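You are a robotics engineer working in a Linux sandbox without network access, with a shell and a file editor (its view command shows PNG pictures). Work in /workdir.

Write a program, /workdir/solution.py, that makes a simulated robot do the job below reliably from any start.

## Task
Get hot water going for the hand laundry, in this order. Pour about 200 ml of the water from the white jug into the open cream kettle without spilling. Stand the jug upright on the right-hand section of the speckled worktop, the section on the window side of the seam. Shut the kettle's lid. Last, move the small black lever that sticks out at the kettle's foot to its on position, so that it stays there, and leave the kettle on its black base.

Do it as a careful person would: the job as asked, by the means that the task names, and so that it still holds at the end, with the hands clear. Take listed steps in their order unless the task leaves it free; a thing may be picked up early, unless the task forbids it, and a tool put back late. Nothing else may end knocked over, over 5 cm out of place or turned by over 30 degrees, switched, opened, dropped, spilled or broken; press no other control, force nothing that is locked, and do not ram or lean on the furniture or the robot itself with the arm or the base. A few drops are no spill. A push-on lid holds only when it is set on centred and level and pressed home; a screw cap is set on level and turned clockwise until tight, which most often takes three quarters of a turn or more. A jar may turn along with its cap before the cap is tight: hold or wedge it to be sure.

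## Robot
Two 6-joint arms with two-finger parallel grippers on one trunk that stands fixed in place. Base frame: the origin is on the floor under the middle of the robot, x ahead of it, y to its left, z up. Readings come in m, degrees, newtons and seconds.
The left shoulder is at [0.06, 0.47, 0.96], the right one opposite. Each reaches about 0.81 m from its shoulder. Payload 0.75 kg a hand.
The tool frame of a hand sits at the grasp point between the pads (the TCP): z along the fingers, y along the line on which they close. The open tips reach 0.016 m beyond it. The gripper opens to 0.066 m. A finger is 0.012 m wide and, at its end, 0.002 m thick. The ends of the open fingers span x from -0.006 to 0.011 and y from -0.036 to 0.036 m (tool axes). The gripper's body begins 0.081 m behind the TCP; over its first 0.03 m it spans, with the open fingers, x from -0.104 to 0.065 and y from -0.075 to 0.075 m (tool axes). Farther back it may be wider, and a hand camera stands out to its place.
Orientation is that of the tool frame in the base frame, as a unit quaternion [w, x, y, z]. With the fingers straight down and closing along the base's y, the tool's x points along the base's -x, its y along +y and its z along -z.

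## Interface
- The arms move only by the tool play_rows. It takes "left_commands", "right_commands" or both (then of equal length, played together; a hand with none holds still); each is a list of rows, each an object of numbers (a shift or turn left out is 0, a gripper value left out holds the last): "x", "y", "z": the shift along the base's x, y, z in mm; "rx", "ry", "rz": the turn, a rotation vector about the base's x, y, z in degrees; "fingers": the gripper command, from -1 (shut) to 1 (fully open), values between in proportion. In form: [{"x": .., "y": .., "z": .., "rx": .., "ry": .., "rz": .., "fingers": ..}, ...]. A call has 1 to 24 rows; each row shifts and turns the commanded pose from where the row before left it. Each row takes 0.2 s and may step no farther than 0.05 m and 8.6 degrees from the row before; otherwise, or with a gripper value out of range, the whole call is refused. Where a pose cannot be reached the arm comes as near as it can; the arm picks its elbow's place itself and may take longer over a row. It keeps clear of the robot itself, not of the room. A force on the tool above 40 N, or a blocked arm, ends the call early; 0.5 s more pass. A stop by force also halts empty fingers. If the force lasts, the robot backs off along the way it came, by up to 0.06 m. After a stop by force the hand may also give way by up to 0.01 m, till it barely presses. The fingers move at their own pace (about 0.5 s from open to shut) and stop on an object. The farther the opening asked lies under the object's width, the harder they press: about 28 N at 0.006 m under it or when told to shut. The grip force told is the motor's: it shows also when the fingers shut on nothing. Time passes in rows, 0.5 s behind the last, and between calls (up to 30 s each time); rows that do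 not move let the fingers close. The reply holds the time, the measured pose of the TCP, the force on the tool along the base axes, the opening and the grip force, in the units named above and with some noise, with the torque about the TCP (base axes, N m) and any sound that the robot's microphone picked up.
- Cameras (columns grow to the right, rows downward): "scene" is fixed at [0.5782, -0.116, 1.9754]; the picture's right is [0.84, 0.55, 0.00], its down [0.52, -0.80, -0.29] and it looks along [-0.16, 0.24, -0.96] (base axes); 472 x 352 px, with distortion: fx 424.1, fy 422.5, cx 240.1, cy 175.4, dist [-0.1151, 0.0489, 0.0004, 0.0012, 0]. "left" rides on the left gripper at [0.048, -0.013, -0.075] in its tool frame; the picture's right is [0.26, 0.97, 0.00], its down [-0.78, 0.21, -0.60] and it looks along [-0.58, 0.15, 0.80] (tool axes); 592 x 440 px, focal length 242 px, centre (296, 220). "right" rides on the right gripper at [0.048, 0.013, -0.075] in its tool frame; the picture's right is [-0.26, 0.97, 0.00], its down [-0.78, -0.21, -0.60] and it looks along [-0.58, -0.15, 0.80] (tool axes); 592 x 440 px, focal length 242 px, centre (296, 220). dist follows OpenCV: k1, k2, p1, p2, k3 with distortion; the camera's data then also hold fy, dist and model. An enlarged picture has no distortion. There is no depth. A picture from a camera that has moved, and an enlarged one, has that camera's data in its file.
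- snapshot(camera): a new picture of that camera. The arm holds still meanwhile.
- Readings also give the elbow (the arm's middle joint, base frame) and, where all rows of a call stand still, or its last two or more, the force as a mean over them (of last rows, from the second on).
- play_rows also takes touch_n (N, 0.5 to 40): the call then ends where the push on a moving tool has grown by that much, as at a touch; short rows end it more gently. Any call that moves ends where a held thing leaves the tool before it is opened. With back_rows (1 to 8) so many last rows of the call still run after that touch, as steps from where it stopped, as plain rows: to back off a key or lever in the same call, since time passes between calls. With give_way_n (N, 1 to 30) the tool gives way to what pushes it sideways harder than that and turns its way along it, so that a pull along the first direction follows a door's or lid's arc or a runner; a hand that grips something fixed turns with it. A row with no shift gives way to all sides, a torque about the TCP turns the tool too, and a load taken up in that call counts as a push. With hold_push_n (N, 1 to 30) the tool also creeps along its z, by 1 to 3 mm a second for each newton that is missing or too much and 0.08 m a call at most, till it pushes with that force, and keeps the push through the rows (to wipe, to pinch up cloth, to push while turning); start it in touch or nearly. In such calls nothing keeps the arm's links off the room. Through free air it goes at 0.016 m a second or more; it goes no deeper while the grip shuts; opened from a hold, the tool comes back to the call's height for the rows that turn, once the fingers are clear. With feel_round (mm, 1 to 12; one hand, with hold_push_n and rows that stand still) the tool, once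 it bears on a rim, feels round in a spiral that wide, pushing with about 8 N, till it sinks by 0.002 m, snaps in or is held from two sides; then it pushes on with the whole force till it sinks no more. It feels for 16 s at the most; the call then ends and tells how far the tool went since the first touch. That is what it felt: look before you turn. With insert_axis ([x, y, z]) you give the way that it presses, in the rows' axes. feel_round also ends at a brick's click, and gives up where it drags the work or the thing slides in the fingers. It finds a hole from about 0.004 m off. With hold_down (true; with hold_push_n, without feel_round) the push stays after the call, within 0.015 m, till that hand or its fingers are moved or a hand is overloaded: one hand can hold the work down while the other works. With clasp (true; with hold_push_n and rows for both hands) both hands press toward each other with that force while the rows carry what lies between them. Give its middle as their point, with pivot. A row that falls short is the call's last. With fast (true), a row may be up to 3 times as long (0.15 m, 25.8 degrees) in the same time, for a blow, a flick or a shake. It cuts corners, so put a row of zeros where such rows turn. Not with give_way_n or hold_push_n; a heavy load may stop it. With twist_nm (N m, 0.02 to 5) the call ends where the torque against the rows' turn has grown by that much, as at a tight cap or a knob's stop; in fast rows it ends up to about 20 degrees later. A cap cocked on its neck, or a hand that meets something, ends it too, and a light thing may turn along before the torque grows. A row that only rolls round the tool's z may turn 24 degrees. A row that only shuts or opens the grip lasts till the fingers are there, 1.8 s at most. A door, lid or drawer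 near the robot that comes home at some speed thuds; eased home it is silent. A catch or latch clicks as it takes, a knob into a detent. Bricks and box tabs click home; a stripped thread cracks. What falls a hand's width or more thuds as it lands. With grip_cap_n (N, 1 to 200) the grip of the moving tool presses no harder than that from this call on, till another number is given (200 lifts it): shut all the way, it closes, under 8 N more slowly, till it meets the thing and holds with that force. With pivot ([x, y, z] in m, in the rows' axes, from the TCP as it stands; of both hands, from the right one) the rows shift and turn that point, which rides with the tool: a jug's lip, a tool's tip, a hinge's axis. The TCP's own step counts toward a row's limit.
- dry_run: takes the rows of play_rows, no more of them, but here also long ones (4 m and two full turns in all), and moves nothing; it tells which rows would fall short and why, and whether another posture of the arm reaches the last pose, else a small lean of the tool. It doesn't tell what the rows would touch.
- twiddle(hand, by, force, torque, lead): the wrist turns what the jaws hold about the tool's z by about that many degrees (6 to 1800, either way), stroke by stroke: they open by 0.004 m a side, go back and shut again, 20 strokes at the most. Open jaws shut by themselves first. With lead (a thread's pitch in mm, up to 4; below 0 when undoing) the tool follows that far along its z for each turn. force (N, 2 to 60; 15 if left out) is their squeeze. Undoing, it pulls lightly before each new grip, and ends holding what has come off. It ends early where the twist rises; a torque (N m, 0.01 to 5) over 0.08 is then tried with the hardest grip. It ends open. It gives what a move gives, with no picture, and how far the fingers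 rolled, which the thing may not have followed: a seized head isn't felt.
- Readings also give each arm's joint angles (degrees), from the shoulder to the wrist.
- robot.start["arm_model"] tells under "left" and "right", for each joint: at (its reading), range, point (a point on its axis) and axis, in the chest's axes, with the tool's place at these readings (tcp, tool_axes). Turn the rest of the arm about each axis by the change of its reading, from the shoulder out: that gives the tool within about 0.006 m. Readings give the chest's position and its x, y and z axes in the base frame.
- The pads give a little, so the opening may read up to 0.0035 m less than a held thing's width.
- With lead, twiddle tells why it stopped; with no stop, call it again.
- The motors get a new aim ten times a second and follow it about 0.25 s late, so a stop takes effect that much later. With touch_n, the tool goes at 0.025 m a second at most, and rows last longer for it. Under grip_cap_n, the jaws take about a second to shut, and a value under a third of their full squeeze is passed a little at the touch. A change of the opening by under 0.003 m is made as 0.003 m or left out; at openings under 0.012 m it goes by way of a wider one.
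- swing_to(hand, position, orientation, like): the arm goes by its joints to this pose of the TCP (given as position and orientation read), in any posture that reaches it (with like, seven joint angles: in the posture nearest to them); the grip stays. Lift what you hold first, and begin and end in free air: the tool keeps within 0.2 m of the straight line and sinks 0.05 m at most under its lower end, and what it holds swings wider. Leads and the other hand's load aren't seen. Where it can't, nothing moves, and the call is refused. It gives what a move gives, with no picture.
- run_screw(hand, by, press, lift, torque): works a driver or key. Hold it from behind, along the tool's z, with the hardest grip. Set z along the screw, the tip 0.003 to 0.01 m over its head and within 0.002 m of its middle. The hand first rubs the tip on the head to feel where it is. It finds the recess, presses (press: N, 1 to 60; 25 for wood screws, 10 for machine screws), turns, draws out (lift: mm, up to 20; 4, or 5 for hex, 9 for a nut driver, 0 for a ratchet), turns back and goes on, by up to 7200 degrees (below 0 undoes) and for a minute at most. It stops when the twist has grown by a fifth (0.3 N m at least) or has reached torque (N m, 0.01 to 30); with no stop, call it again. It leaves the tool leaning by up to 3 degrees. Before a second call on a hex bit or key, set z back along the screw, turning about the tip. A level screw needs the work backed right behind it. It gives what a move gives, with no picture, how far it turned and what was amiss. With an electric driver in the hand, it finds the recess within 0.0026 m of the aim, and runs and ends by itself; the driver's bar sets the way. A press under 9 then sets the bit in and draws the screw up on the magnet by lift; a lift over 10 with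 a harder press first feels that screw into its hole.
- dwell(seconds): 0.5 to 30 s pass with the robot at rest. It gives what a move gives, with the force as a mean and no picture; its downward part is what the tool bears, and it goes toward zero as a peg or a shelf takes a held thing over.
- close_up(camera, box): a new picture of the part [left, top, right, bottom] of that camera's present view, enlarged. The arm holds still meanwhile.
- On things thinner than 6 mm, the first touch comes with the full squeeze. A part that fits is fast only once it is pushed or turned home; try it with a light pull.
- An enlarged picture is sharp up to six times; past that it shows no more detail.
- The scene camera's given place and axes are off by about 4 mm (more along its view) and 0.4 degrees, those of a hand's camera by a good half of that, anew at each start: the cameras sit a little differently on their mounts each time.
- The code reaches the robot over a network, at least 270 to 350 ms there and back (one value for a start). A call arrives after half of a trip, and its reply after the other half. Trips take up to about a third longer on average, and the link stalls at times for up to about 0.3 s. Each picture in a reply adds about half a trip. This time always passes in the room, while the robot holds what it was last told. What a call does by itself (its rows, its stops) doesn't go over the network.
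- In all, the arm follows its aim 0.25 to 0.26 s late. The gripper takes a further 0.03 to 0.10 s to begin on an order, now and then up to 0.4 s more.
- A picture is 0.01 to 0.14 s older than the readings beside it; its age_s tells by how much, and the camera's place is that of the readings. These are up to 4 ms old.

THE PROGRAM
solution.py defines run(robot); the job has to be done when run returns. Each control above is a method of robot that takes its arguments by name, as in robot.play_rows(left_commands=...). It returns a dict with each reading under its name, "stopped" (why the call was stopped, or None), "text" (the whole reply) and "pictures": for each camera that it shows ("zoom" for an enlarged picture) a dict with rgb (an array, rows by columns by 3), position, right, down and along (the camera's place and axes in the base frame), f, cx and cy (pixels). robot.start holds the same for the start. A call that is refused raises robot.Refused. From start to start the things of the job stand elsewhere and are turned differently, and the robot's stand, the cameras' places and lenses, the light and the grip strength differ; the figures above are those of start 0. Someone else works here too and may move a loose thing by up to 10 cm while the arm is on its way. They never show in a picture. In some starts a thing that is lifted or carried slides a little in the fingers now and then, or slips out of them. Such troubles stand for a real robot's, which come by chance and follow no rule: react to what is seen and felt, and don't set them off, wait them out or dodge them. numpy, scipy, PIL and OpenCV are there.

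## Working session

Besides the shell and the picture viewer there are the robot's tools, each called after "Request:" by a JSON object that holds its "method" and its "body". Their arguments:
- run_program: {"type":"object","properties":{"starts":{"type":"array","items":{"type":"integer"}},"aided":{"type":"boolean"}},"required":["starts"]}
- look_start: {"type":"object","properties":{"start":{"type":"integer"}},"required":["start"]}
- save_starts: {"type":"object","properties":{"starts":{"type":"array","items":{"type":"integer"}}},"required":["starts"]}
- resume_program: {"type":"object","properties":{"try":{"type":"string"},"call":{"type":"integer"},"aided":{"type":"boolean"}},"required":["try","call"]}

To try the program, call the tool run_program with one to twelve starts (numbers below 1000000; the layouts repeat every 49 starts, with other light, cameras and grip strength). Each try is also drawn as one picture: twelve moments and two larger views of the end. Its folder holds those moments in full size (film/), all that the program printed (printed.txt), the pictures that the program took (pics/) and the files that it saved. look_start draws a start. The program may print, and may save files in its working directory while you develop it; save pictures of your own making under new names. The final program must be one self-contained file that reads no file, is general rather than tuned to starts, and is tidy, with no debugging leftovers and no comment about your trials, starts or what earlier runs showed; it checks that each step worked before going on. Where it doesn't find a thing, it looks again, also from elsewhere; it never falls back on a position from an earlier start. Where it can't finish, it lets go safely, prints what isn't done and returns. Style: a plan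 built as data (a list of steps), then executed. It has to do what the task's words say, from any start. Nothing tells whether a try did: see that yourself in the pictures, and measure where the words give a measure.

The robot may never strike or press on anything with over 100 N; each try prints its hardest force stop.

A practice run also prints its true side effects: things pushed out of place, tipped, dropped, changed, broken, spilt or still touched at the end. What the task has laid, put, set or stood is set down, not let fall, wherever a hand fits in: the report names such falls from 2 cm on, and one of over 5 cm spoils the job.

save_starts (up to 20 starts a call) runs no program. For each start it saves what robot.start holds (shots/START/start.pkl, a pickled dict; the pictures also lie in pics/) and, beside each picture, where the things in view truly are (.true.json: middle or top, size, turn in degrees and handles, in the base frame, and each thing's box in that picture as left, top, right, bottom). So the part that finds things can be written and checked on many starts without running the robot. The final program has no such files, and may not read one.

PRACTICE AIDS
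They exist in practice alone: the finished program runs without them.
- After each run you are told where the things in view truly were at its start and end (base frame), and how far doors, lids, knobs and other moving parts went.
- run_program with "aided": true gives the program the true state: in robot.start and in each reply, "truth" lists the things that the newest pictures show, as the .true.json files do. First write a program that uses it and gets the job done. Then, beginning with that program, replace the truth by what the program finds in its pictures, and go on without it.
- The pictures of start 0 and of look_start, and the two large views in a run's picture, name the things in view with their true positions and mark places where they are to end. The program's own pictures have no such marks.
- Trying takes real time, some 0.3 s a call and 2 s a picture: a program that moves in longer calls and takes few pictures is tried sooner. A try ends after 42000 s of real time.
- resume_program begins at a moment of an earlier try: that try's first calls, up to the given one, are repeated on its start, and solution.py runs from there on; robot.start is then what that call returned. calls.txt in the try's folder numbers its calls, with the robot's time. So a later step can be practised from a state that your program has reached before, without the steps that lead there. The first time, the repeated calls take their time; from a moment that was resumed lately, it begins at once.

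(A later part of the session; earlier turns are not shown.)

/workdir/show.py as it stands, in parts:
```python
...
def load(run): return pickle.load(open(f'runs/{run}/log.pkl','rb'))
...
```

```bash
cd /workdir && cat src/e_measure.py && sed -n 1,250p src/f_job.py
```

```text
# ---------------------------------------------------------------- water and worktop

def water_level(view, jug):
    """The height at which the far wall inside the jug turns darker and greener, or None."""
    eye = apply(inv(jug), view.eye)
    heights = np.arange(0.0, 0.1, 0.00025)
    wall = np.stack([ring(JUG_FLOOR_RADIUS + JUG_FLARE * h, h) for h in heights])
    wall = wall[:, np.cos(ROUND - np.radians(heading(eye))) < -0.6]
    at_rim = wall + (eye - wall) * (JUG_HEIGHT - wall[..., 2:]) / (eye[2] - wall[..., 2:])
    pixels = view.project(apply(jug, wall))
    seen = (norm(at_rim[..., :2], axis=-1) < 0.054) & view.holds(pixels)
    colour = np.log(read(cv2.GaussianBlur(view.rgb.astype(np.float32), (0, 0), 1.0), pixels) + 12)
    signal = colour.mean(-1) + 2 * (colour[..., 0] - colour[..., 1])
    rise = np.tanh(cv2.Sobel(cv2.GaussianBlur(signal, (1, 0), 0, sigmaY=2.5), -1, 0, 1) / 0.3)
    score = (rise * seen).sum(1) / np.maximum(seen.sum(1), 8)
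    return float(heights[score.argmax()]) if score.max() > 0.25 else None


def volume(level):
    """The millilitres in the jug at a level."""
    low, high = (JUG_FLOOR_RADIUS + JUG_FLARE * h for h in (JUG_FLOOR, level))
    return 1e6 * np.pi * (level - JUG_FLOOR) * (low * low + low * high + high * high) / 3


def kept_at(tilt):
    """The millilitres that stay below the jug's lip at a tilt."""
    x, z = np.meshgrid(np.arange(-0.06, 0.06, 0.0005), np.arange(JUG_FLOOR, JUG_HEIGHT, 0.0005))
    cells = 0.5 * np.sqrt(np.maximum((JUG_FLOOR_RADIUS + JUG_FLARE * z) ** 2 - x ** 2, 0))
    return float(cells[np.degrees(np.arctan2(JUG_HEIGHT - z, x + JUG_POURING_RADIUS)) > tilt].sum())


def tilt_that_leaves(millilitres):
    tilts = np.arange(84, 20, -1.0)
    return float(np.interp(millilitres, [kept_at(tilt) for tilt in tilts], tilts))


def lamp_is_lit(view, kettle):
    """Whether the blue lamp on the lever shines."""
    region = np.zeros_like(view.free)
    view.paint(region, apply(kettle @ turn(z=LEVER_SIDE), block((0.09, 0.135), (-0.022, 0.022), (0.02, 0.045))), 1)
    red, _, blue = np.moveaxis(view.rgb.astype(int), -1, 0)
    return int(((region > 0) & (blue > red + 18) & (blue > 1.5 * red)).sum()) >= 12


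class Worktop:
    """The worktop's front edge, its seam, and what lies about on it, from one picture."""
    XS, YS = np.arange(0.12, 0.70, 0.002), np.arange(-0.40, 0.45, 0.002)

    def __init__(self, view, things):
        self.grid = np.stack(np.meshgrid(self.XS, self.YS, [WORKTOP], indexing="ij"), -1)[:, :, 0]
        pixels = view.project(self.grid)
        clear = view.free.copy()
        for points in things:
            view.paint(clear, points, 0)
        seen = view.holds(pixels) & (read(clear, pixels) > 0)
        colour = np.log(read(view.rgb, pixels).astype(np.float32) + 12)
        light = colour.mean(-1)
        bare = light > np.percentile(light[seen], 80) - 0.7
        greenness = colour[..., 1] - colour[..., 0]
        bare &= np.abs(greenness - np.median(greenness[seen & bare])) < 0.15
        self.cluttered = seen & ~bare
        edges = (np.roll(bare & seen, -3, 0) & np.roll(self.cluttered, 3, 0)).sum(1)[3:-3]
        front = 3 + int(cv2.blur(edges.astype(np.float32), (1, 5)).argmax())
        sides = np.minimum(np.roll(light, 4, 1), np.roll(light, -4, 1))
        line = (sides - light > 0.08) & seen & np.roll(bare, 4, 1) & np.roll(bare, -4, 1)
        votes = cv2.dilate(line[front:front + 120].astype(np.uint8), np.ones((1, 3))).sum(0)
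        self.front, self.seam = self.XS[front] + 0.01, self.YS[votes.argmax()]
        self.found = edges.max() > 100 and votes.max() > 35

    def clutter(self, place, radius):
        return float(self.cluttered[norm(self.grid[..., :2] - place, axis=-1) < radius].mean())

    def bears(self, place, margin):
        """Whether a place is on the right-hand section, this far from the seam and the front edge."""
        return place[0] > self.front + margin and place[1] < self.seam - margin


# ---------------------------------------------------------------- the job

WANTED_ML, SHORT_ML = 200.0, 22.0
SCENE_SPREAD, HAND_SPREAD = [0.03, 0.03, 0.01, 0.4, 0.4, 20], [0.03, 0.03, 0.03, 4, 4, 15]
HELD_SPREAD = [0.03, 0.03, 0.03, 4, 8, 0.02]
HANDLE_TOP, SAG = (0.0715, 0.1307), 4.0
HANDLE_GRASP = shift(HANDLE_TOP[0], 0, HANDLE_TOP[1]) @ aim(254, 0, 90) @ shift(z=0.003)
HANDLE_HEADING, POUR_HEADING, OPENING = 105.0, -50.0, 0.05
LIP_TILTS = (0, 22, 40, 50, 60, 70, 82)
LIP_SHORT = (0.11, 0.085, 0.055, 0.035, 0.026, 0.023, 0.022)
LIP_ABOVE = (0.09, 0.08, 0.065, 0.045, 0.032, 0.026, 0.024)
HAND_BALLS = np.array([[x, side * y, z, radius] for side in (-1, 1) for x, y, z, radius in (
    (0, 0.025, 0, 0.018), (0, 0.04, -0.045, 0.035), (-0.055, 0.03, -0.125, 0.052), (0.02, 0.03, -0.12, 0.05),
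    (0, 0, -0.2, 0.06))])


def back(pose, distance):
    return pose @ shift(z=-distance)


def rim_pinch(side, way, pitch):
    """The tool, in the jug's frame, with one finger inside the wall and one outside."""
    return (turn(z=side) @ shift(0.058, 0, JUG_HEIGHT - 0.016) @ turn(y=3.8) @ aim(way, pitch)
            @ shift(z=0.016 / np.sin(np.radians(pitch)) - 0.016))


def slide_path(start, place, angle):
    """A standing jug's poses as it is drawn to a place and, a little later, turned by angle."""
    return [shift(*min(1, t / 0.6) * (place - start[:2, 3])) @ start @ turn(z=angle * max(0, (t - 0.2) / 0.8))
            for t in np.linspace(0, 1, 16)]


class Job:
    def __init__(self, robot):
        self.robot = robot
        self.left, self.right = Arm(robot, "left"), Arm(robot, "right")
        self.arms = {"left": self.left, "right": self.right}
        self.first_views = {camera: View(robot.start["pictures"][camera]) for camera in ("scene", "left", "right")}
        self.first_poses = {side: arm.pose for side, arm in self.arms.items()}
        self.kettle = self.jug = self.worktop = self.spot = None
        self.holder = self.hold = None
        self.first_ml = self.now_ml = None
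        self.tilt_trim = 0.0

    # ------------------------------------------------------------ looking

    def view(self, camera, around=None, margin=0.0):
        """A new picture; with around, enlarged to hold these points."""
        screens = self.arms[camera].fingers() if camera in self.arms else ()
        if around is not None:
            points = np.vstack([around + d for d in margin * np.vstack([np.eye(3), -np.eye(3)])])
            if camera in self.arms:
                points = apply(self.first_poses[camera] @ inv(self.arms[camera].pose), points)
            first = self.first_views[camera]
            pixels = np.clip(first.project(points), 0, first.size)
            low, high = pixels.min(0), pixels.max(0)
            half = first.size / 2 * np.clip(((high - low) / first.size).max(), 1 / 6, 1)
            middle = np.clip((low + high) / 2, half, first.size - half)
            if half[0] < 0.45 * first.size[0]:
                box = [int(v) for v in np.r_[middle - half, middle + half]]
                return View(self.robot.close_up(camera=camera, box=box)["pictures"]["zoom"], screens)
        return View(self.robot.snapshot(camera=camera)["pictures"][camera], screens)

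    def sight(self, camera, shape, bulk, guess, turns=(-12, 0, 12), least=0.55):
        """The pose of a thing near a guess, as that camera sees it, or None."""
        view = self.view(camera, apply(guess, bulk), 0.025)
        if camera == "scene":
            pose, shares = match(view, shape, guess, 0.03, turns, SCENE_SPREAD)
        else:
            pose, shares = match(view, shape, guess, 0.04, turns, HAND_SPREAD, (-0.02, 0, 0.02))
        self.last_view = view
        return pose if shares["all"] > least else None

    def lookouts(self):
        """The cameras in turn, each brought to where it overlooks the worktop."""
        yield "scene"
        for side, y, azimuth in (("right", -0.25, 45), ("left", 0.25, -30), ("right", -0.2, 20), ("left", 0.4, -20)):
            arm = self.arms[side]
            self.travel(arm, shift(0.32, y, 1.13) @ aim(azimuth, 68), FULL_OPENING)
            yield side
            self.travel(arm, arm.rest)

    def search(self, name, rough_shape, yaws, grain, shape, bulk, turns, least, region):
        """Finds a thing that stands anywhere on the worktop."""
        for camera in self.lookouts():
            view = self.view(camera, region if camera == "scene" else None)
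            spread = SCENE_SPREAD if camera == "scene" else HAND_SPREAD
            fits = [match(view, shape, place, 0.02, turns, spread) for place in scan(view, rough_shape, yaws, grain)]
            for guess, _ in sorted(fits, key=lambda result: -result[1]["all"])[:2]:
                pose = self.sight(camera, shape, bulk, guess, turns, least)
                if pose is not None and lean(pose) < 12 and abs(pose[2, 3] - WORKTOP) < 0.05:
                    return levelled(shift(z=WORKTOP - pose[2, 3]) @ pose if camera != "scene"
                                    else stood(view, pose, WORKTOP))
        raise Trouble(f"the {name} is not seen standing on the worktop")

    # ------------------------------------------------------------ moving

    def gap(self, pose, jug=None):
        """How far a hand at this pose keeps from the worktop, the kettle, what stands behind it, and a jug."""
        balls, radii = apply(pose, HAND_BALLS[:, :3]), HAND_BALLS[:, 3]
        gaps = [balls[:, 2] - WORKTOP - 0.01]
        posts = [(jug, 0, 0.065, JUG_HEIGHT), (jug, 0.085, 0.015, 0.137)] if jug is not None else []
        if self.kettle is not None:
            posts += [(self.kettle, 0, 0.075, KETTLE_HEIGHT), (self.kettle, 0.115, 0.025, KETTLE_HEIGHT),
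                      (self.kettle, 0.055, 0.055, 0.33)]
            behind = balls[:, 0] - self.kettle[0, 3]
            gaps += [0.13 - behind, np.maximum(0.05 - behind, WORKTOP + 0.59 - balls[:, 2])]
        for thing, x, radius, height in posts:
            out = norm(balls[:, :2] - apply(thing, [x, 0, 0])[:2], axis=1) - radius
            up = balls[:, 2] - WORKTOP - height
            gaps.append(np.hypot(np.maximum(out, 0), np.maximum(up, 0)) + np.minimum(np.maximum(out, up), 0))
        return float(np.min(np.array(gaps) - radii))

    def travel(self, arm, goal, opening=None):
        """Takes an empty hand to a pose by a way that keeps off the things."""
        start = arm.command
        if norm(difference(start, goal) / ([0.002] * 3 + [1] * 3)) < 1 and opening is None:
            return
        wanted = min(0.035, self.gap(start, self.jug), self.gap(goal, self.jug)) - 0.003
        ways = []
        for rise, home in product((0, 0.04, 0.09, 0.15), ([], [arm.tucked(start), arm.tucked(goal)])):
            first, last = (shift(z=rise * 0.7) @ back(pose, rise * 0.7) for pose in (start, goal))
            stops = [first] + home + [last]
            path = between(start, first, 3 * bool(rise))
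            path += [pose for a, b in zip(stops, stops[1:]) for pose in arm.by_joints(a, b)]
            path += between(last, goal, 3 * bool(rise))
            if not rise or min(arm.ease(first), arm.ease(last)) > -0.1:
                ways.append((min(wanted, *(self.gap(pose, self.jug) for pose in path)), -len(path), path))
        gap, _, path = max(ways, key=lambda way: way[:2])
        if gap < min(wanted, 0.01):
            raise Trouble(f"the {arm.side} arm finds no free way")
        arm.move(path, step=0.04, angle=8, opening=opening)

    def park(self, *arms):
        for arm in arms:
            self.travel(arm, arm.rest)

    def close_in(self, arm, grasp, stand_offs):
        """Brings the fingers to a grasp on the jug, looking again on the way. Gives the jug as the hand saw it."""
        self.travel(arm, back(self.jug @ grasp, stand_offs[0]), OPENING)
        seen = self.jug
        for number, distance in enumerate(stand_offs):
            if number:
                arm.move([arm.shove(back(seen @ grasp, distance))], step=0.02)
            again = self.sight(arm.side, jug_shape, JUG_BULK, seen)
            if again is None or norm(difference(seen, again)[:2]) > (0.025 if number else 0.05):
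                arm.move([back(arm.command, 0.05)])
                raise Trouble("the jug is not where it was")
            seen = again
        arm.settle(back(seen @ grasp, stand_offs[-1]), 2, 0.003)
        arm.move([arm.shove(back(seen @ grasp, 0.012))], step=0.012)
        arm.settle(seen @ grasp)
        return seen

    def seize(self, arm, seen):
        arm.grip(0)
        self.holder, self.hold = arm, inv(levelled(seen)) @ arm.pose
        self.foot_level = seen[2, 3]

    def set_down(self, place):
        """Lowers the held jug until the worktop bears it, lets go and draws the hand back."""
        arm = self.holder
        goal = shift(z=self.foot_level - place[2, 3]) @ place @ self.hold
        arm.move([arm.shove(shift(z=0.018) @ goal)], step=0.012, angle=4)
        heights = [arm.pose[2, 3]]
        while len(heights) < 16 and heights[-1] > goal[2, 3] - 0.012:
            if arm.follow([shift(z=-0.005) @ arm.command], step=0.003)["short"]:
                break
            heights.append(arm.pose[2, 3])
            if len(heights) > 3 and heights[-4] - heights[-1] < 0.005 and heights[-1] < goal[2, 3] + 0.012:
                break
        self.let_go()
        self.jug = shift(z=WORKTOP - place[2, 3]) @ place

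    def let_go(self):
        arm, self.holder = self.holder, None
        stand = arm.pose
        arm.move([shift(z=stand[2, 3] - arm.command[2, 3]) @ arm.command], step=0.008)
        arm.grip(OPENING)
        arm.move([shift(z=0.008) @ back(arm.command, 0.018)], step=0.008)
        arm.move([arm.shove(back(stand, 0.04))], step=0.012)
        arm.move([back(arm.command, 0.04)], step=0.02)

    # ------------------------------------------------------------ steps

    def find_kettle(self):
        self.park(self.left, self.right)
        self.kettle = self.search("kettle", kettle_shape(), range(0, 360, 30), 0.005, kettle_shape(), KETTLE_BULK,
                                  range(-30, 31, 10), 0.42, None)

    def find_jug(self):
        self.park(self.left, self.right)
        region = apply(shift(*self.kettle[:3, 3]), block((-0.27, 0.12), (-0.52, -0.05), (0, JUG_HEIGHT)))
        self.jug = self.search("jug", round_jug_shape, [0], 0.0025, jug_shape, JUG_BULK, range(0, 360, 15), 0.66, region)
        self.park(self.left, self.right)

    def choose_spot(self):
        """A clear place for the jug, well inside the right-hand section and near both arms."""
        for camera in self.lookouts():
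            self.worktop = Worktop(self.view(camera), [apply(self.kettle, KETTLE_BULK), apply(self.jug, JUG_BULK)])
            if self.worktop.found:
                break
        else:
            raise Trouble("the worktop's seam is not seen")
        self.park(self.left, self.right)
        best = np.array([max(self.worktop.front + 0.14, 0.43), self.worktop.seam - 0.225])
        places = [best + d for d in product(np.arange(0, 0.07, 0.02), np.arange(-0.08, 0.05, 0.02))]
        place = min(places, key=lambda p: norm(p - best) + 3 * self.worktop.clutter(p, 0.105))
        self.spot = shift(*place, WORKTOP) @ turn(z=HANDLE_HEADING)

    def ready(self):
        """Whether the left hand can take the jug by its handle as it stands."""
        grasp = self.jug @ HANDLE_GRASP
        poses = [grasp, back(grasp, 0.08), shift(z=0.05) @ grasp]
        return (abs(wrap(heading(self.jug[:3, 0]) - HANDLE_HEADING)) < 35
                and min(self.left.ease(pose) for pose in poses) > 0.3
                and min(self.gap(pose) for pose in poses) > 0.015
                and self.top_view(self.left) is not None)

    def best_stroke(self):
        """The arm, the pinch on the rim and the turn that bring the jug nearest to the spot."""
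        needed = wrap(HANDLE_HEADING - heading(self.jug[:3, 0]))
        place, strokes = self.spot[:2, 3], []
        arrived = shift(*place - self.jug[:2, 3]) @ self.jug
        sides = [sign * side for sign in (-1, 1) for side in range(42, 133, 10)]
        for arm, side, way, pitch in product(self.arms.values(), sides, (-90, 90), (35, 45, 55, 65)):
            pinch = rim_pinch(side, way, pitch)
            poses = self.jug @ pinch, back(self.jug @ pinch, 0.09)
            ease = min(map(arm.ease, poses))
            if ease < 0 or min(map(self.gap, poses)) < 0.015:
                continue
            for angle in np.r_[np.linspace(needed, 0, 13), np.linspace(needed - np.sign(needed) * 360, 0, 19)[:-3]]:
                least = min(ease, arm.ease(arrived @ turn(z=angle) @ pinch))
                if least >= 0:
                    left_over = abs(wrap(needed - angle))
                    cost = (left_over + 40 * (left_over > 20) + 0.1 * abs(angle) + 0.4 * abs(pitch - 55)
                            + 40 * (1 - least) ** 2)
                    strokes.append((cost, arm, pinch, angle))
        for _, arm, pinch, angle in sorted(strokes, key=lambda stroke: stroke[0]):
            path = [pose @ pinch for pose in slide_path(self.jug, place, angle)]
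            if all(arm.ease(pose) >= 0 and self.gap(pose) > 0.015 for pose in path + [back(path[-1], 0.09)]):
                return arm, pinch, angle
        raise Trouble("no hand reaches the jug's rim")

    def present_jug(self):
        """Moves and turns the jug by its rim until its handle points toward the left hand."""
        for _ in range(5):
            if self.ready() if self.short_of_water() else not self.jug_is_needed():
```

```bash
cd /workdir && sed -n 250,500p src/f_job.py && cat src/g_plan.py && cat dev/log.py dev/tail.py build.py
```

```text
            if self.ready() if self.short_of_water() else not self.jug_is_needed():
                return
            arm, pinch, angle = self.best_stroke()
            seen = self.close_in(arm, pinch, (0.09,))
            self.seize(arm, seen)
            start = levelled(seen)
            path = slide_path(start, self.spot[:2, 3] + start[:2, 3] - self.jug[:2, 3], angle)
            lifted = [shift(z=0.014) @ pose @ self.hold for pose in path]
            arm.move([lifted[0]], step=0.008)
            arm.settle(lifted[0], 2, 0.004)
            lag = shift(z=arm.command[2, 3] - arm.pose[2, 3])
            arm.move([lag @ pose for pose in lifted], step=0.015, angle=5)
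            self.set_down(path[-1])
            self.find_jug()
        raise Trouble("the jug's handle does not come round")

    def top_view(self, arm):
        """A pose from which a hand's camera looks down on the far wall inside the jug, or None."""
        mouth = apply(self.jug, [0, 0, JUG_HEIGHT])
        toward = heading(mouth - arm.shoulder)
        offset = shift(0.044, -0.017 * np.sign(arm.shoulder[1]), -0.141)
        poses = [shift(*mouth) @ aim(toward + d, 73) @ offset for d in (0, 20, -20)]
        return next((pose for pose in poses if arm.ease(pose) > 0 and self.gap(pose, self.jug) > 0.02), None)

    def read_level(self):
        levels = []
        for arm in (self.left, self.right):
            pose = self.top_view(arm)
            if pose is None:
                continue
            self.travel(arm, pose, FULL_OPENING)
            seen = self.sight(arm.side, jug_shape, JUG_BULK, self.jug)
            level = None if seen is None else water_level(self.last_view, seen)
            levels += [] if level is None else [level]
            self.park(arm)
        if levels:
            self.now_ml = volume(np.mean(levels))
        elif self.first_ml is None:
            raise Trouble("the water in the jug is not seen")
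        if self.first_ml is None:
            self.first_ml = self.now_ml

    def take_jug(self):
        """Hooks one finger under the top of the handle and pinches it, so that the jug hangs from the hand."""
        arm = self.left
        seen = self.close_in(arm, HANDLE_GRASP, (0.08, 0.04))
        self.seize(arm, seen)
        if not 0.004 < arm.opening < 0.012:
            self.let_go()
            raise Trouble("the fingers did not close on the handle")
        self.hold = about(*HANDLE_TOP, SAG) @ self.hold
        arm.move([shift(z=0.07) @ levelled(seen) @ self.hold], step=0.01)
        self.check_grip()

    def check_grip(self):
        if self.holder.opening < 0.004:
            self.let_go()
            raise Trouble("the jug has left the fingers")

    def pouring_pose(self, tilt):
        """The jug with its lip at the kettle's mouth, the nearer and lower the more it is tilted."""
        short, above = (np.interp(tilt, LIP_TILTS, table) for table in (LIP_SHORT, LIP_ABOVE))
        return (shift(*self.kettle[:3, 3]) @ turn(z=POUR_HEADING) @ shift(-short, 0, KETTLE_HEIGHT + above)
                @ turn(z=180) @ turn(y=-tilt) @ shift(*np.negative(JUG_LIP)))

    def way_round(self):
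        """The upright jug's poses on its way round the front of the kettle."""
        return [shift(*self.kettle[:3, 3]) @ shift(*place) @ turn(z=azimuth) for place, azimuth in (
            ((-0.18, -0.2, 0.1), 110), ((-0.19, -0.04, 0.16), 112), ((-0.18, 0.07, 0.165), 120))]

    def carry(self, poses, **options):
        self.left.move([pose @ self.hold for pose in poses], **options)
        self.check_grip()

    def watch_jug(self):
        """Sees how the jug hangs beside the kettle and corrects the hold by it. Gives its tilt."""
        guess = self.left.pose @ inv(self.hold)
        for camera in ("right", "scene"):
            view = self.view(camera, np.vstack([apply(guess, JUG_BULK), apply(self.kettle, KETTLE_BULK)]), 0.02)
            spread, depths = (SCENE_SPREAD, (0.0,)) if camera == "scene" else (HAND_SPREAD, (-0.02, 0, 0.02))
            kettle, shares = match(view, kettle_shape(), self.kettle, 0.05, (0,), spread, depths)
            offset = kettle @ inv(self.kettle)
            for slips in ((0,), (-7, 7, 14), (21, 28, 35, 42, 49)) if shares["all"] > 0.4 else ():
                fits = [match(view, held_jug_shape, offset @ guess @ about(*HANDLE_TOP, -slip), 0.025, (0,),
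                              HELD_SPREAD, (-0.015, 0, 0.015)) for slip in slips]
                jug, shares = max(fits, key=lambda result: result[1]["all"])
                if shares["all"] > 0.5:
                    self.hold = inv(inv(offset) @ jug) @ self.left.pose
                    return lean(inv(offset) @ jug)
        raise Trouble("the jug is not seen beside the kettle")

    def tip(self, goal, pace):
        """Tilts the jug to goal, by pace degrees a row."""
        arm = self.left
        tilt = lean(arm.pose @ inv(self.hold))
        path = [self.pouring_pose(t) @ self.hold for t in np.linspace(tilt, goal, 5)[1:]]
        arm.move([arm.shove(pose) for pose in path], step=0.003 * pace + 0.004, angle=pace)
        self.check_grip()

    def pour(self):
        first = min(tilt_that_leaves(self.now_ml) - 7, 56)
        last = tilt_that_leaves(max(self.first_ml - WANTED_ML, 0)) + self.tilt_trim
        self.carry(self.way_round() + [self.pouring_pose(0)], step=0.018, angle=4)
        x, y = self.kettle[:2, 3]
        self.travel(self.right, shift(x - 0.265, y - 0.185, 1.05) @ aim(56, 38), FULL_OPENING)
        self.watch_jug()
        for goal in (22, 42, first):
            self.tip(goal, 3)
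            self.watch_jug()
        for goal in ((first + last) / 2 + 2, last - 3, last):
            self.tip(goal, 0.35)
            tilt = self.watch_jug()
        if tilt < last - 0.5:
            self.tip(last, 0.35)
        self.robot.dwell(seconds=5)
        self.now_ml = min(self.now_ml, kept_at(self.watch_jug()))
        self.tip_back()

    def tip_back(self):
        self.tip(45, 3)
        self.tip(0, 4)
        self.park(self.right)

    def bring_back(self):
        y = (self.left.pose @ inv(self.hold))[1, 3]
        self.carry([pose for pose in self.way_round()[::-1] if pose[1, 3] < y] + [shift(z=0.06) @ self.spot],
                   step=0.02, angle=5)
        self.set_down(self.spot)

    def stand_jug(self):
        self.bring_back()
        self.find_jug()
        if not self.worktop.bears(self.jug[:2, 3], 0.07):
            raise Trouble("the jug does not stand well inside the right-hand section")

    def check_amount(self):
        self.read_level()
        if self.short_of_water():
            self.tilt_trim = min(self.tilt_trim + tilt_that_leaves(max(self.first_ml - WANTED_ML, 0))
                                 - tilt_that_leaves(self.now_ml), 6)
            raise Trouble(f"only {self.first_ml - self.now_ml:.0f} ml are poured")

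    def sight_kettle(self, pose, *shapes):
        """The fits of these shapes of the kettle to what the left hand sees from a pose."""
        self.travel(self.left, pose, FULL_OPENING)
        self.last_view = view = self.view("left", apply(self.kettle, KETTLE_BULK), 0.025)
        fits = [match(view, shape, self.kettle, 0.04, (0,), HAND_SPREAD, (-0.02, 0, 0.02)) for shape in shapes]
        if max(shares["all"] for _, shares in fits) < 0.45:
            raise Trouble("the kettle is not where it was")
        return fits

    def sight_lid(self):
        """The kettle as the left hand sees it, and whether its lid is down."""
        lookout = shift(*self.kettle[:3, 3]) @ shift(-0.19, -0.05, 0.31) @ aim(12, 56)
        (shut, shares), (opened, _) = self.sight_kettle(lookout, kettle_shape(0), kettle_shape())
        return (shut, True) if shares.get("lid", 0) > 0.6 else (opened, False)

    def press(self, goal, clicks):
        """Presses straight down with the left fingertips, harder and harder, until there is a new click."""
        arm = self.left
        while arm.clicks == clicks and arm.pose[2, 3] - arm.command[2, 3] < 0.06 and arm.pose[2, 3] > goal[2, 3] - 0.02:
            drift = np.clip(goal[:2, 3] - arm.pose[:2, 3], -0.003, 0.003)
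            if arm.follow([shift(*0.6 * drift, -0.005) @ arm.command], step=0.003)["short"]:
                break
        arm.move([shift(z=0.07) @ arm.pose], step=0.02)
        return arm.clicks > clicks

    def shut_lid(self):
        arm, clicks = self.left, self.left.clicks
        seen, was_down = self.sight_lid()
        near = np.sign(apply(inv(seen), arm.shoulder)[1])

        def fingertip(angle, off, aside=0.029):
            point = apply(seen @ about(*LID_HINGE, angle), [-0.02, near * aside, 0.225 + off])
            return back(shift(*point) @ aim(12, 52), 0.016)

        if not was_down:
            arm.move([fingertip(LID_OPEN, 0.04, 0.13), fingertip(LID_OPEN, 0.035)], step=0.02, opening=0)
            arm.settle(fingertip(LID_OPEN, 0.03), 2, 0.004)
            arm.move([fingertip(angle, 0.002) for angle in np.linspace(LID_OPEN, 12, 11)], step=0.008)
        else:
            arm.move([fingertip(0, 0.04)], step=0.015, opening=0)
        above = fingertip(0, 0)
        above[2, 3] = arm.pose[2, 3]
        arm.settle(above, 1, 0.005)
        clicked = self.press(fingertip(0, 0), clicks)
        if not self.sight_lid()[1]:
            raise Trouble("the lid is still open")
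        if not was_down and not clicked:
            raise Trouble("the lid's catch was not heard")

    def switch_on(self):
        arm = self.left
        paddle = turn(z=LEVER_SIDE) @ shift(0.115, 0, 0.04)
        toward = heading(-(self.kettle @ paddle)[:3, 0]) - 15

        def fingertip(kettle, height):
            return back(shift(*(kettle @ paddle)[:3, 3]) @ shift(z=height) @ aim(toward, 45), 0.016)

        lookout = back(fingertip(self.kettle, 0.04), 0.08)
        (seen, _), = self.sight_kettle(lookout, kettle_shape(0))
        if not lamp_is_lit(self.last_view, seen):
            arm.move([arm.shove(back(fingertip(seen, 0.03), 0.02))], step=0.015, opening=0)
            arm.settle(fingertip(seen, 0.022))
            self.press(shift(z=-0.01) @ fingertip(seen, 0), arm.clicks)
            (seen, _), = self.sight_kettle(lookout, kettle_shape(0, LEVER_ON))
            if not lamp_is_lit(self.last_view, seen):
                raise Trouble("the lever's lamp is dark")

    def withdraw(self):
        self.park(self.left, self.right)

    # ------------------------------------------------------------ when a step is needed, and after trouble

    def short_of_water(self):
        return self.first_ml is None or self.first_ml - self.now_ml < min(WANTED_ML, self.first_ml - 15) - SHORT_ML

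    def jug_is_needed(self):
        return self.short_of_water() or not self.worktop.bears(self.jug[:2, 3], 0.07)

    def recover(self):
        """Stands a held jug down and takes the hands away."""
        if self.holder is not None:
            jug = self.holder.pose @ inv(self.hold)
            if lean(jug) > 45:
                self.tip_back()
            self.park(*(arm for arm in self.arms.values() if arm is not self.holder))
            if jug[2, 3] > WORKTOP + 0.07:
                self.bring_back()
            else:
                self.set_down(levelled(jug))
        self.withdraw()


# ---------------------------------------------------------------- the plan

Step = namedtuple("Step", "name act needed back_to", defaults=(None, None))
FIND_KETTLE, FIND_JUG = "find the kettle", "find the jug"
TRIES = 4

PLAN = [
    Step(FIND_KETTLE, Job.find_kettle),
    Step(FIND_JUG, Job.find_jug),
    Step("choose a clear place on the right-hand section", Job.choose_spot, lambda job: job.spot is None),
    Step("bring the jug's handle round to the left hand", Job.present_jug, Job.jug_is_needed, FIND_JUG),
    Step("read the water level in the jug", Job.read_level, Job.short_of_water, FIND_JUG),
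    Step("take the jug by its handle", Job.take_jug, Job.short_of_water, FIND_JUG),
    Step("pour about 200 ml into the kettle", Job.pour, Job.short_of_water, FIND_KETTLE),
    Step("stand the jug on the right-hand section", Job.stand_jug, lambda job: job.holder is not None, FIND_JUG),
    Step("check the amount poured", Job.check_amount, None, FIND_JUG),
    Step("shut the lid", Job.shut_lid),
    Step("switch the kettle on", Job.switch_on),
    Step("take the hands away", Job.withdraw),
]


def run(robot):
    job = Job(robot)
    names = [step.name for step in PLAN]
    failures, at = Counter(), 0
    while at < len(PLAN):
        step = PLAN[at]
        try:
            if step.needed is None or step.needed(job):
                step.act(job)
            at += 1
        except (Trouble, robot.Refused) as trouble:
            print(f"Could not {step.name}: {trouble}")
            failures[step.name] += 1
            try:
                job.recover()
            except (Trouble, robot.Refused) as more:
                print(f"Could not get clear: {more}")
            if failures[step.name] >= TRIES:
                print("Not done: " + "; ".join(names[at:]))
                return
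            at = names.index(step.back_to or step.name)
    print(f"Done: {job.first_ml - job.now_ml:.0f} ml poured, jug stood down, lid shut, kettle on.")

import pickle, traceback
np.set_printoptions(suppress=True, linewidth=200)
D = dict(n=0, truth={}, fits=[], calls=[], job=None)
LINES = []
def say(*a):
    LINES.append(str(D['n']) + ' ' + ' '.join(str(x) for x in a))
def dd(A, B): return (difference(A, B) * [1e3, 1e3, 1e3, 1, 1, 1]).round(1)
class Spy:
    def __init__(s, r):
        s._r = r; s.start = dict(r.start); s.Refused = r.Refused
        if not s.start.get('pictures') or len(s.start['pictures']) < 3:
            s.start['pictures'] = {c: r.snapshot(camera=c)['pictures'][c] for c in ('scene', 'left', 'right')}
        if 'left_position' not in s.start: s.start.update({k: v for k, v in r.dwell(seconds=0.5).items() if k != 'pictures'})
        D['truth'].update({t['name']: t for t in s.start.get('truth', [])})
    def __getattr__(s, name):
        def f(**k):
            r = getattr(s._r, name)(**k); D['n'] += 1
            D['truth'].update({t['name']: t for t in r.get('truth', [])})
            if 'left_position' in r:
                ex = [l for l in r['text'].split('\n') if not l.startswith(('left_', 'right_', 'chest', 'time', 'left joints', 'right joints', 'truth'))]
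                ex = [e[:220] for e in ex if e.strip() and 'mean' not in e]
                if ex or r['stopped']: say('   TEXT', r['stopped'], ex)
                D['calls'].append((D['n'], name, k, {a: b for a, b in r.items() if a != 'pictures'}))
            return r
        return f
def jug_truth():
    j = D['truth'].get('white jug')
    return j and shift(*j['centre']) @ turn(z=j['yaw']) @ turn(y=-j['tilt']) @ shift(-.0205, 0, -.0725)
_View_init = View.__init__
def _vi(s, picture, screens=()):
    _View_init(s, picture, screens); s.src = (picture, screens); s.n = D['n']
View.__init__ = _vi
_match = match
def match(view, shape, guess, *a, **k):
    P, S = _match(view, shape, guess, *a, **k)
    import sys
    caller = sys._getframe(1).f_code.co_name
    if caller not in ('search', '<listcomp>'):
        isjug = shape in (jug_shape, held_jug_shape)
        j = D['truth'].get('white jug')
        D['fits'].append(dict(n=view.n, src=view.src, jug=isjug, guess=guess, args=a, pose=P, shares=S, truth=j, angles=getattr(shape,'angles',())))
        say('  match', 'jug' if isjug else 'kettle', sys._getframe(2).f_code.co_name, dd(guess, P), ' '.join(f'{k} {v:.2f}' for k, v in S.items()))
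    return P, S
_ks = kettle_shape
def kettle_shape(*a):
    f = _ks(*a); f.angles = a; return f
_wl = water_level
def water_level(v, j):
    h = _wl(v, j); say('  level', h and round(h * 1e3, 1), h and round(volume(h))); return h
def spy(cls, name, after):
    old = getattr(cls, name)
    def new(s, *a, **k):
        r = old(s, *a, **k); after(s, r, *a); return r
    new.__name__ = name
    setattr(cls, name, new)
def tj():
    j = D['truth'].get('white jug'); return j and (j['centre'], j['yaw'], j['tilt'], j['foot_top_z'])
def peek(job):
    if job.robot.start.get('truth'): job.view('scene')
    return tj()
def st(a): return f"{a.side[0]} p {(a.pose[:3,3]*1e3).round(0)} lag {dd(a.command, a.pose)} F {a.force.round(0)} w {a.opening}"
spy(Job, 'search', lambda s, r, *a: say('found', a[0], r[:3, 3].round(3), round(heading(r[:3, 0])), 'true', jug_truth() is not None and a[0] == 'jug' and dd(jug_truth(), r)))
spy(Job, 'best_stroke', lambda s, r: say('stroke', r[0].side, 'side', round(heading(r[1][:3, 3])), 'pitch', round(lean(r[1]) - 90), 'angle', round(r[2])))
spy(Job, 'seize', lambda s, r, arm, seen: say('seized', st(arm), peek(s)))
spy(Job, 'let_go', lambda s, r: say('let go', peek(s)))
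def wj(s, r):
    J = s.left.pose @ inv(s.hold); c = apply(J, [.0205, 0, .0725])
    say('watch', round(r, 1), 'est', c.round(3), round(heading(J[:3, 0])), round(lean(J), 1), 'true', tj(), st(s.left))
spy(Job, 'watch_jug', wj)
_send = Arm.send
def send(s, rows, **k):
    import sys
    r = _send(s, rows, **k); f = sys._getframe(1); names = []
    while f and len(names) < 5: names.append(f.f_code.co_name); f = f.f_back
    say('      .', [n for n in names if n not in ('follow', 'move', 'new', 'run')][:2], len(rows), st(s)); return r
Arm.send = send
_init = Job.__init__
def init(s, r): _init(s, r); D['job'] = s
Job.__init__ = init
_print = print
def print(*a): say('PRINT', *a); _print(*a)
_run = run
def run(robot):
    try: _run(Spy(robot))
    except Exception as e:
        say(traceback.format_exc()); _print('EXC', repr(e))
    j = D['job']; _print('ml', j.first_ml and round(j.first_ml), j.now_ml and round(j.now_ml))
    open('dev.txt', 'w').write('\n'.join(LINES) + '\n')
    pickle.dump(dict(extra=D.get('extra'), fits=D['fits'], calls=D['calls'], state={k: v for k, v in j.__dict__.items() if k in ('kettle', 'jug', 'spot', 'hold')}), open('log.pkl', 'wb'))
D['extra'] = []
def shot(s, tag, camera, around, margin):
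    v = s.view(camera, around, margin); D['extra'].append((tag, D['n'], v.src, s.kettle))
def floor(s): shot(s, 'floor', 'scene', apply(s.kettle, ring(0.2, 0)), 0.0)
_tip = Job.tip
def tip(s, goal, pace):
    _tip(s, goal, pace)
    if pace < 1:
        for _ in range(2): shot(s, 'flow', 'right', apply(s.kettle, KETTLE_MOUTH), 0.045)
Job.tip = tip
PLAN.insert(5, Step('floor', floor)); PLAN.insert(-4 + 1, Step('floor2', floor))
import sys,glob
parts=sorted(glob.glob('src/*.py'))+['dev/'+a+'.py' for a in sys.argv[1:]]
open('solution.py','w').write(''.join(open(p).read() for p in parts))
```

```bash
cd /workdir && cat base.py show.py gauge.py mont.py ed.py; ls runs | tail -12; cat > ex.py <<'EOF'
import sys,pickle,cv2,numpy as np
run,tag=sys.argv[1:3]; W=int(sys.argv[3]) if len(sys.argv)>3 else 2
L=pickle.load(open(f'runs/{run}/log.pkl','rb'))
ims=[]
for t,n,src,k in L['extra']:
    if t==tag:
        im=np.ascontiguousarray(src[0]['rgb'][...,::-1]).copy(); cv2.putText(im,str(n),(5,20),0,.7,(0,0,255),2); ims.append(im)
while len(ims)%W: ims.append(0*ims[0])
cv2.imwrite('v/a.png',np.vstack([np.hstack(ims[i:i+W]) for i in range(0,len(ims),W)]))
EOF
python ex.py 015_start5 flow 3
```

```text
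import glob,pickle,time,geo
from mont import mont
exec(''.join(open(p).read() for p in sorted(glob.glob('src/*.py'))))
np.set_printoptions(suppress=True,linewidth=200)
def draw(view,shape,pose,gain=1.4,sp=0.003):
    im=cv2.convertScaleAbs(view.rgb[...,::-1],alpha=gain)
    pts,n,k,parts=outline(view,shape,pose,sp)
    for u,kk in zip(view.project(apply(pose,pts)),k): cv2.circle(im,tuple((u*4).round().astype(int)),4,[(0,0,255),(255,0,0),(0,255,0),(255,0,255)][kk],-1,shift=2)
    return im
def jug_true(j): return shift(j['centre'][0],j['centre'][1],.77)@turn(z=j['yaw'])@shift(-.0205)
def kettle_true(t):
    w=t['wash cupboard worktop']['top'];return shift(w[0]+.011,w[1]+.289,.77)@turn(z=-90)
def dd(A,B): return (difference(A,B)*[1e3,1e3,1e3,1,1,1]).round(1)
def sc(s): return ' '.join(f'{k} {v:.2f}' for k,v in s.items())
from base import *
import sys
def load(run): return pickle.load(open(f'runs/{run}/log.pkl','rb'))
def pic(f,raw=False):
    v=View(*f['src']);shape=(jug_shape if 'handle' in f['shares'] else held_jug_shape) if f['jug'] else kettle_shape(*f.get('angles',()))
    im=cv2.convertScaleAbs(v.rgb[...,::-1],alpha=1.4) if raw else draw(v,shape,f['pose'])
    return cv2.resize(im,(592,440))
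if __name__=='__main__':
    ims=[];lab=[]
    for a in sys.argv[1:]:
        run,ns=a.split(':');F=load(run)['fits']
        for n in ns.split(','):
            raw=n.endswith('r');k=n.endswith('k');f=[f for f in F if f['n']==int(n.strip('rk')) and (not k or not f['jug'])][-1];ims.append(pic(f,raw));lab.append(run[4:]+' '+n)
    mont(ims,'v/a.png',3 if len(ims)>4 else 2,0.85,lab)
from show import *
import sys
def gauge(run,draw=None):
    F=[f for f in load(run)['fits'] if not f['jug'] and 'gauge' in f['shares'] and f['src'][1]!=()]
    ns=sorted({f['n'] for f in F})[-2:];out=[]
    for n in ns:
        f=[f for f in F if f['n']==n][-1];v=View(*f['src']);P=f['pose']
        A=np.radians(np.arange(-120,-86,.2));Z=np.arange(.13,0.04,-.0002);ZZ,AA=np.meshgrid(Z,A,indexing='ij');R=.0796-(ZZ-.0334)*.1137
        im=read(v.rgb,v.project(apply(P,np.stack([R*np.cos(AA),R*np.sin(AA),ZZ],-1))))
        if draw is not None: draw.append(cv2.convertScaleAbs(im[...,::-1],alpha=1.6))
        g=im.astype(float);col=cv2.blur(g[100:180].mean((0,2))[None],(15,1))[0];c=20+col[20:-20].argmax() if False else None
        m=(g[...,1]-g[...,0])[100:180].mean(0)+g[100:180].mean((0,2))*0.3;inner=np.where(g[100:180].mean((0,2))<0.5*g[100:180,:5].mean())[0];lo=inner.min()
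        prof=cv2.GaussianBlur(g[:,lo+18:lo+42].mean((1,2))[:,None],(1,0),0,sigmaY=1.5)[:,0]
        def peak(z0,z1):
            i=np.where((Z>z0)&(Z<z1))[0];w=np.maximum(prof[i]-(prof[i].max()+np.median(prof[i]))/2,0);return (Z[i]*w).sum()/w.sum()
        z10,z15=peak(.08,.096),peak(.114,.129)
        d=np.gradient(prof);i=np.where((Z>z10-.030)&(Z<z10-.008))[0];zw=Z[i[d[i].argmin()]]
        out.append((round((z15-z10)*1e3,1),round((zw-z10)*1e3,1),round(1000+(zw-z10)*1e3*16.2)))
    return out
if __name__=='__main__':
    ims=[];lab=[]
    for r in sys.argv[1:]:
        print(r,gauge(r,ims));lab+=[r[4:]]*2
    mont(ims,'v/a.png',10,0.9,lab)
import sys,cv2,numpy as np
def mont(files,out,cols=4,scale=1.0,labels=None):
    ims=[]
    for i,f in enumerate(files):
        im=cv2.imread(f) if isinstance(f,str) else f.copy()
        if scale!=1: im=cv2.resize(im,None,fx=scale,fy=scale,interpolation=cv2.INTER_AREA if scale<1 else cv2.INTER_CUBIC)
        if labels: cv2.putText(im,str(labels[i]),(4,18),0,0.55,(0,255,255),2)
        ims.append(im)
    h=max(i.shape[0] for i in ims);w=max(i.shape[1] for i in ims)
    rows=(len(ims)+cols-1)//cols
    M=np.zeros((rows*h,cols*w,3),np.uint8)
    for i,im in enumerate(ims):
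        r,c=divmod(i,cols);M[r*h:r*h+im.shape[0],c*w:c*w+im.shape[1]]=im
    cv2.imwrite(out,M)
if __name__=='__main__':
    out=sys.argv[1];cols=int(sys.argv[2]);sc=float(sys.argv[3]);fs=sys.argv[4:]
    mont(fs,out,cols,sc,[f.replace('shots/','').replace('/pics/','/')[-24:-4] for f in fs])
def sub(path,a,b):
    s=open(path).read();assert s.count(a)==1,(path,a,s.count(a));open(path,'w').write(s.replace(a,b))
def cut(path,a,b,new):
    s=open(path).read();i=s.index(a);j=s.index(b,i);open(path,'w').write(s[:i]+new+s[j:])
011_start0
011_start3
011_start5
011_start7
012_start0
012_start2
012_start5
013_start2
013_start5
014_start0
015_start0
015_start5
```

View /workdir/v/a.png

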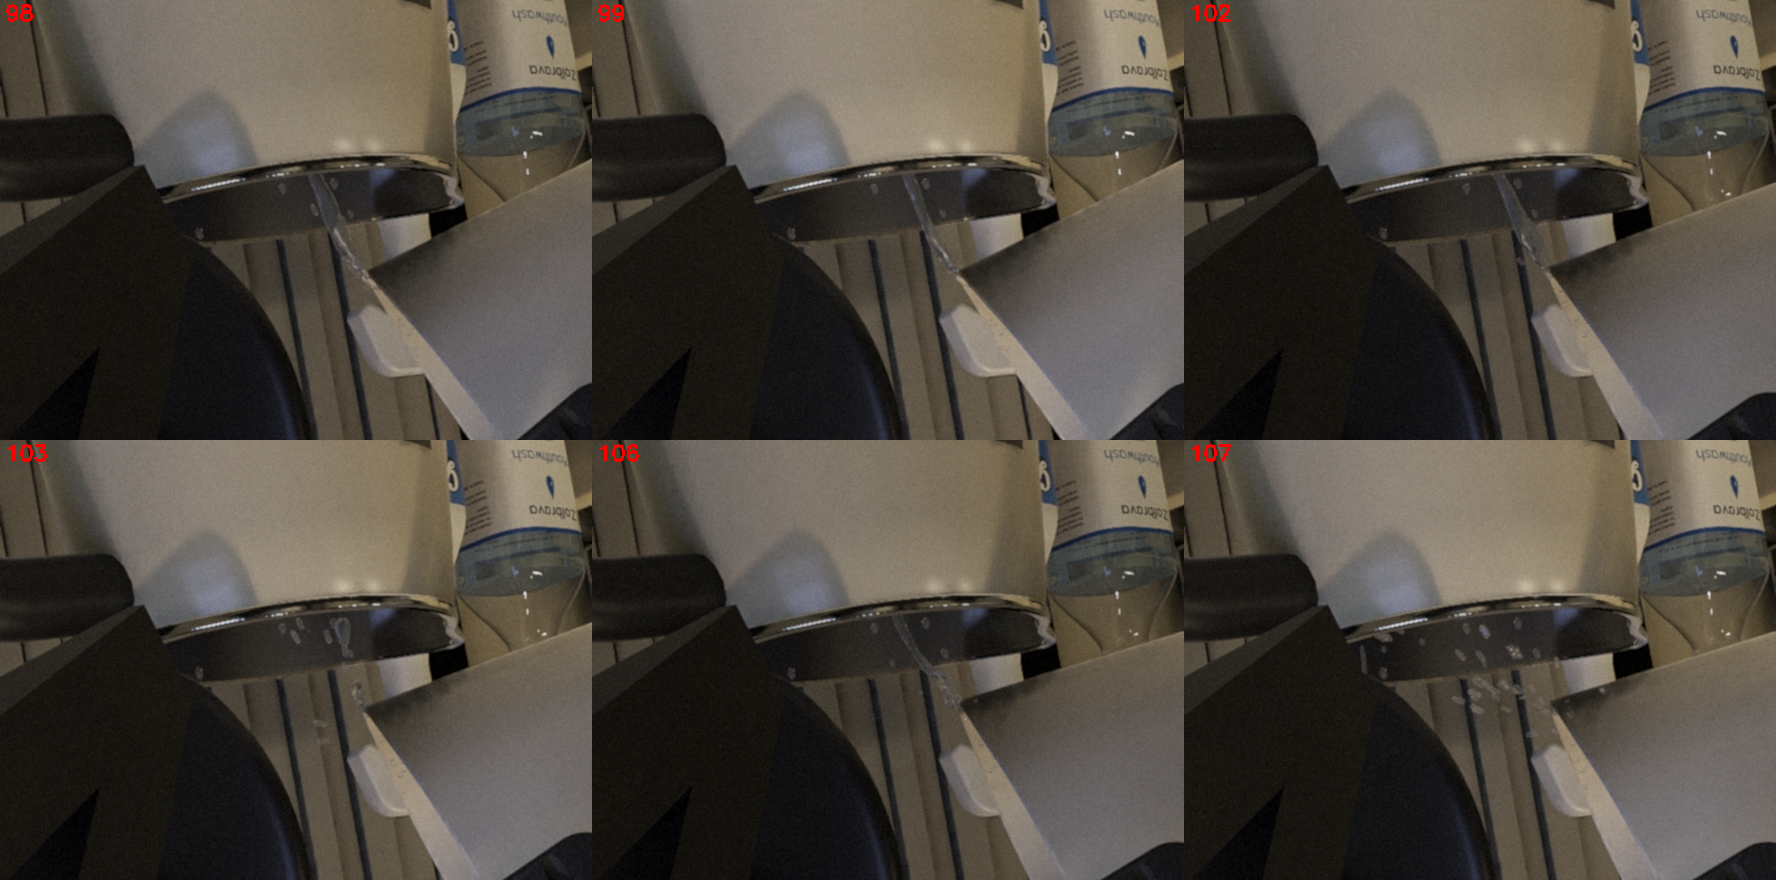

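```bash
cd /workdir && python ex.py 015_start5 floor 2 && cp v/a.png v/b.png && python ex.py 015_start0 floor 2 && python - <<'EOF'
import cv2,numpy as np
a=cv2.imread('/workdir/v/a.png');b=cv2.imread('/workdir/v/b.png')
m=np.vstack([b,a]);cv2.imwrite('/workdir/v/a.png',cv2.resize(cv2.convertScaleAbs(m,alpha=1.2),None,fx=1.6,fy=1.6,interpolation=cv2.INTER_CUBIC))
EOF
```

```text
(no output)
```

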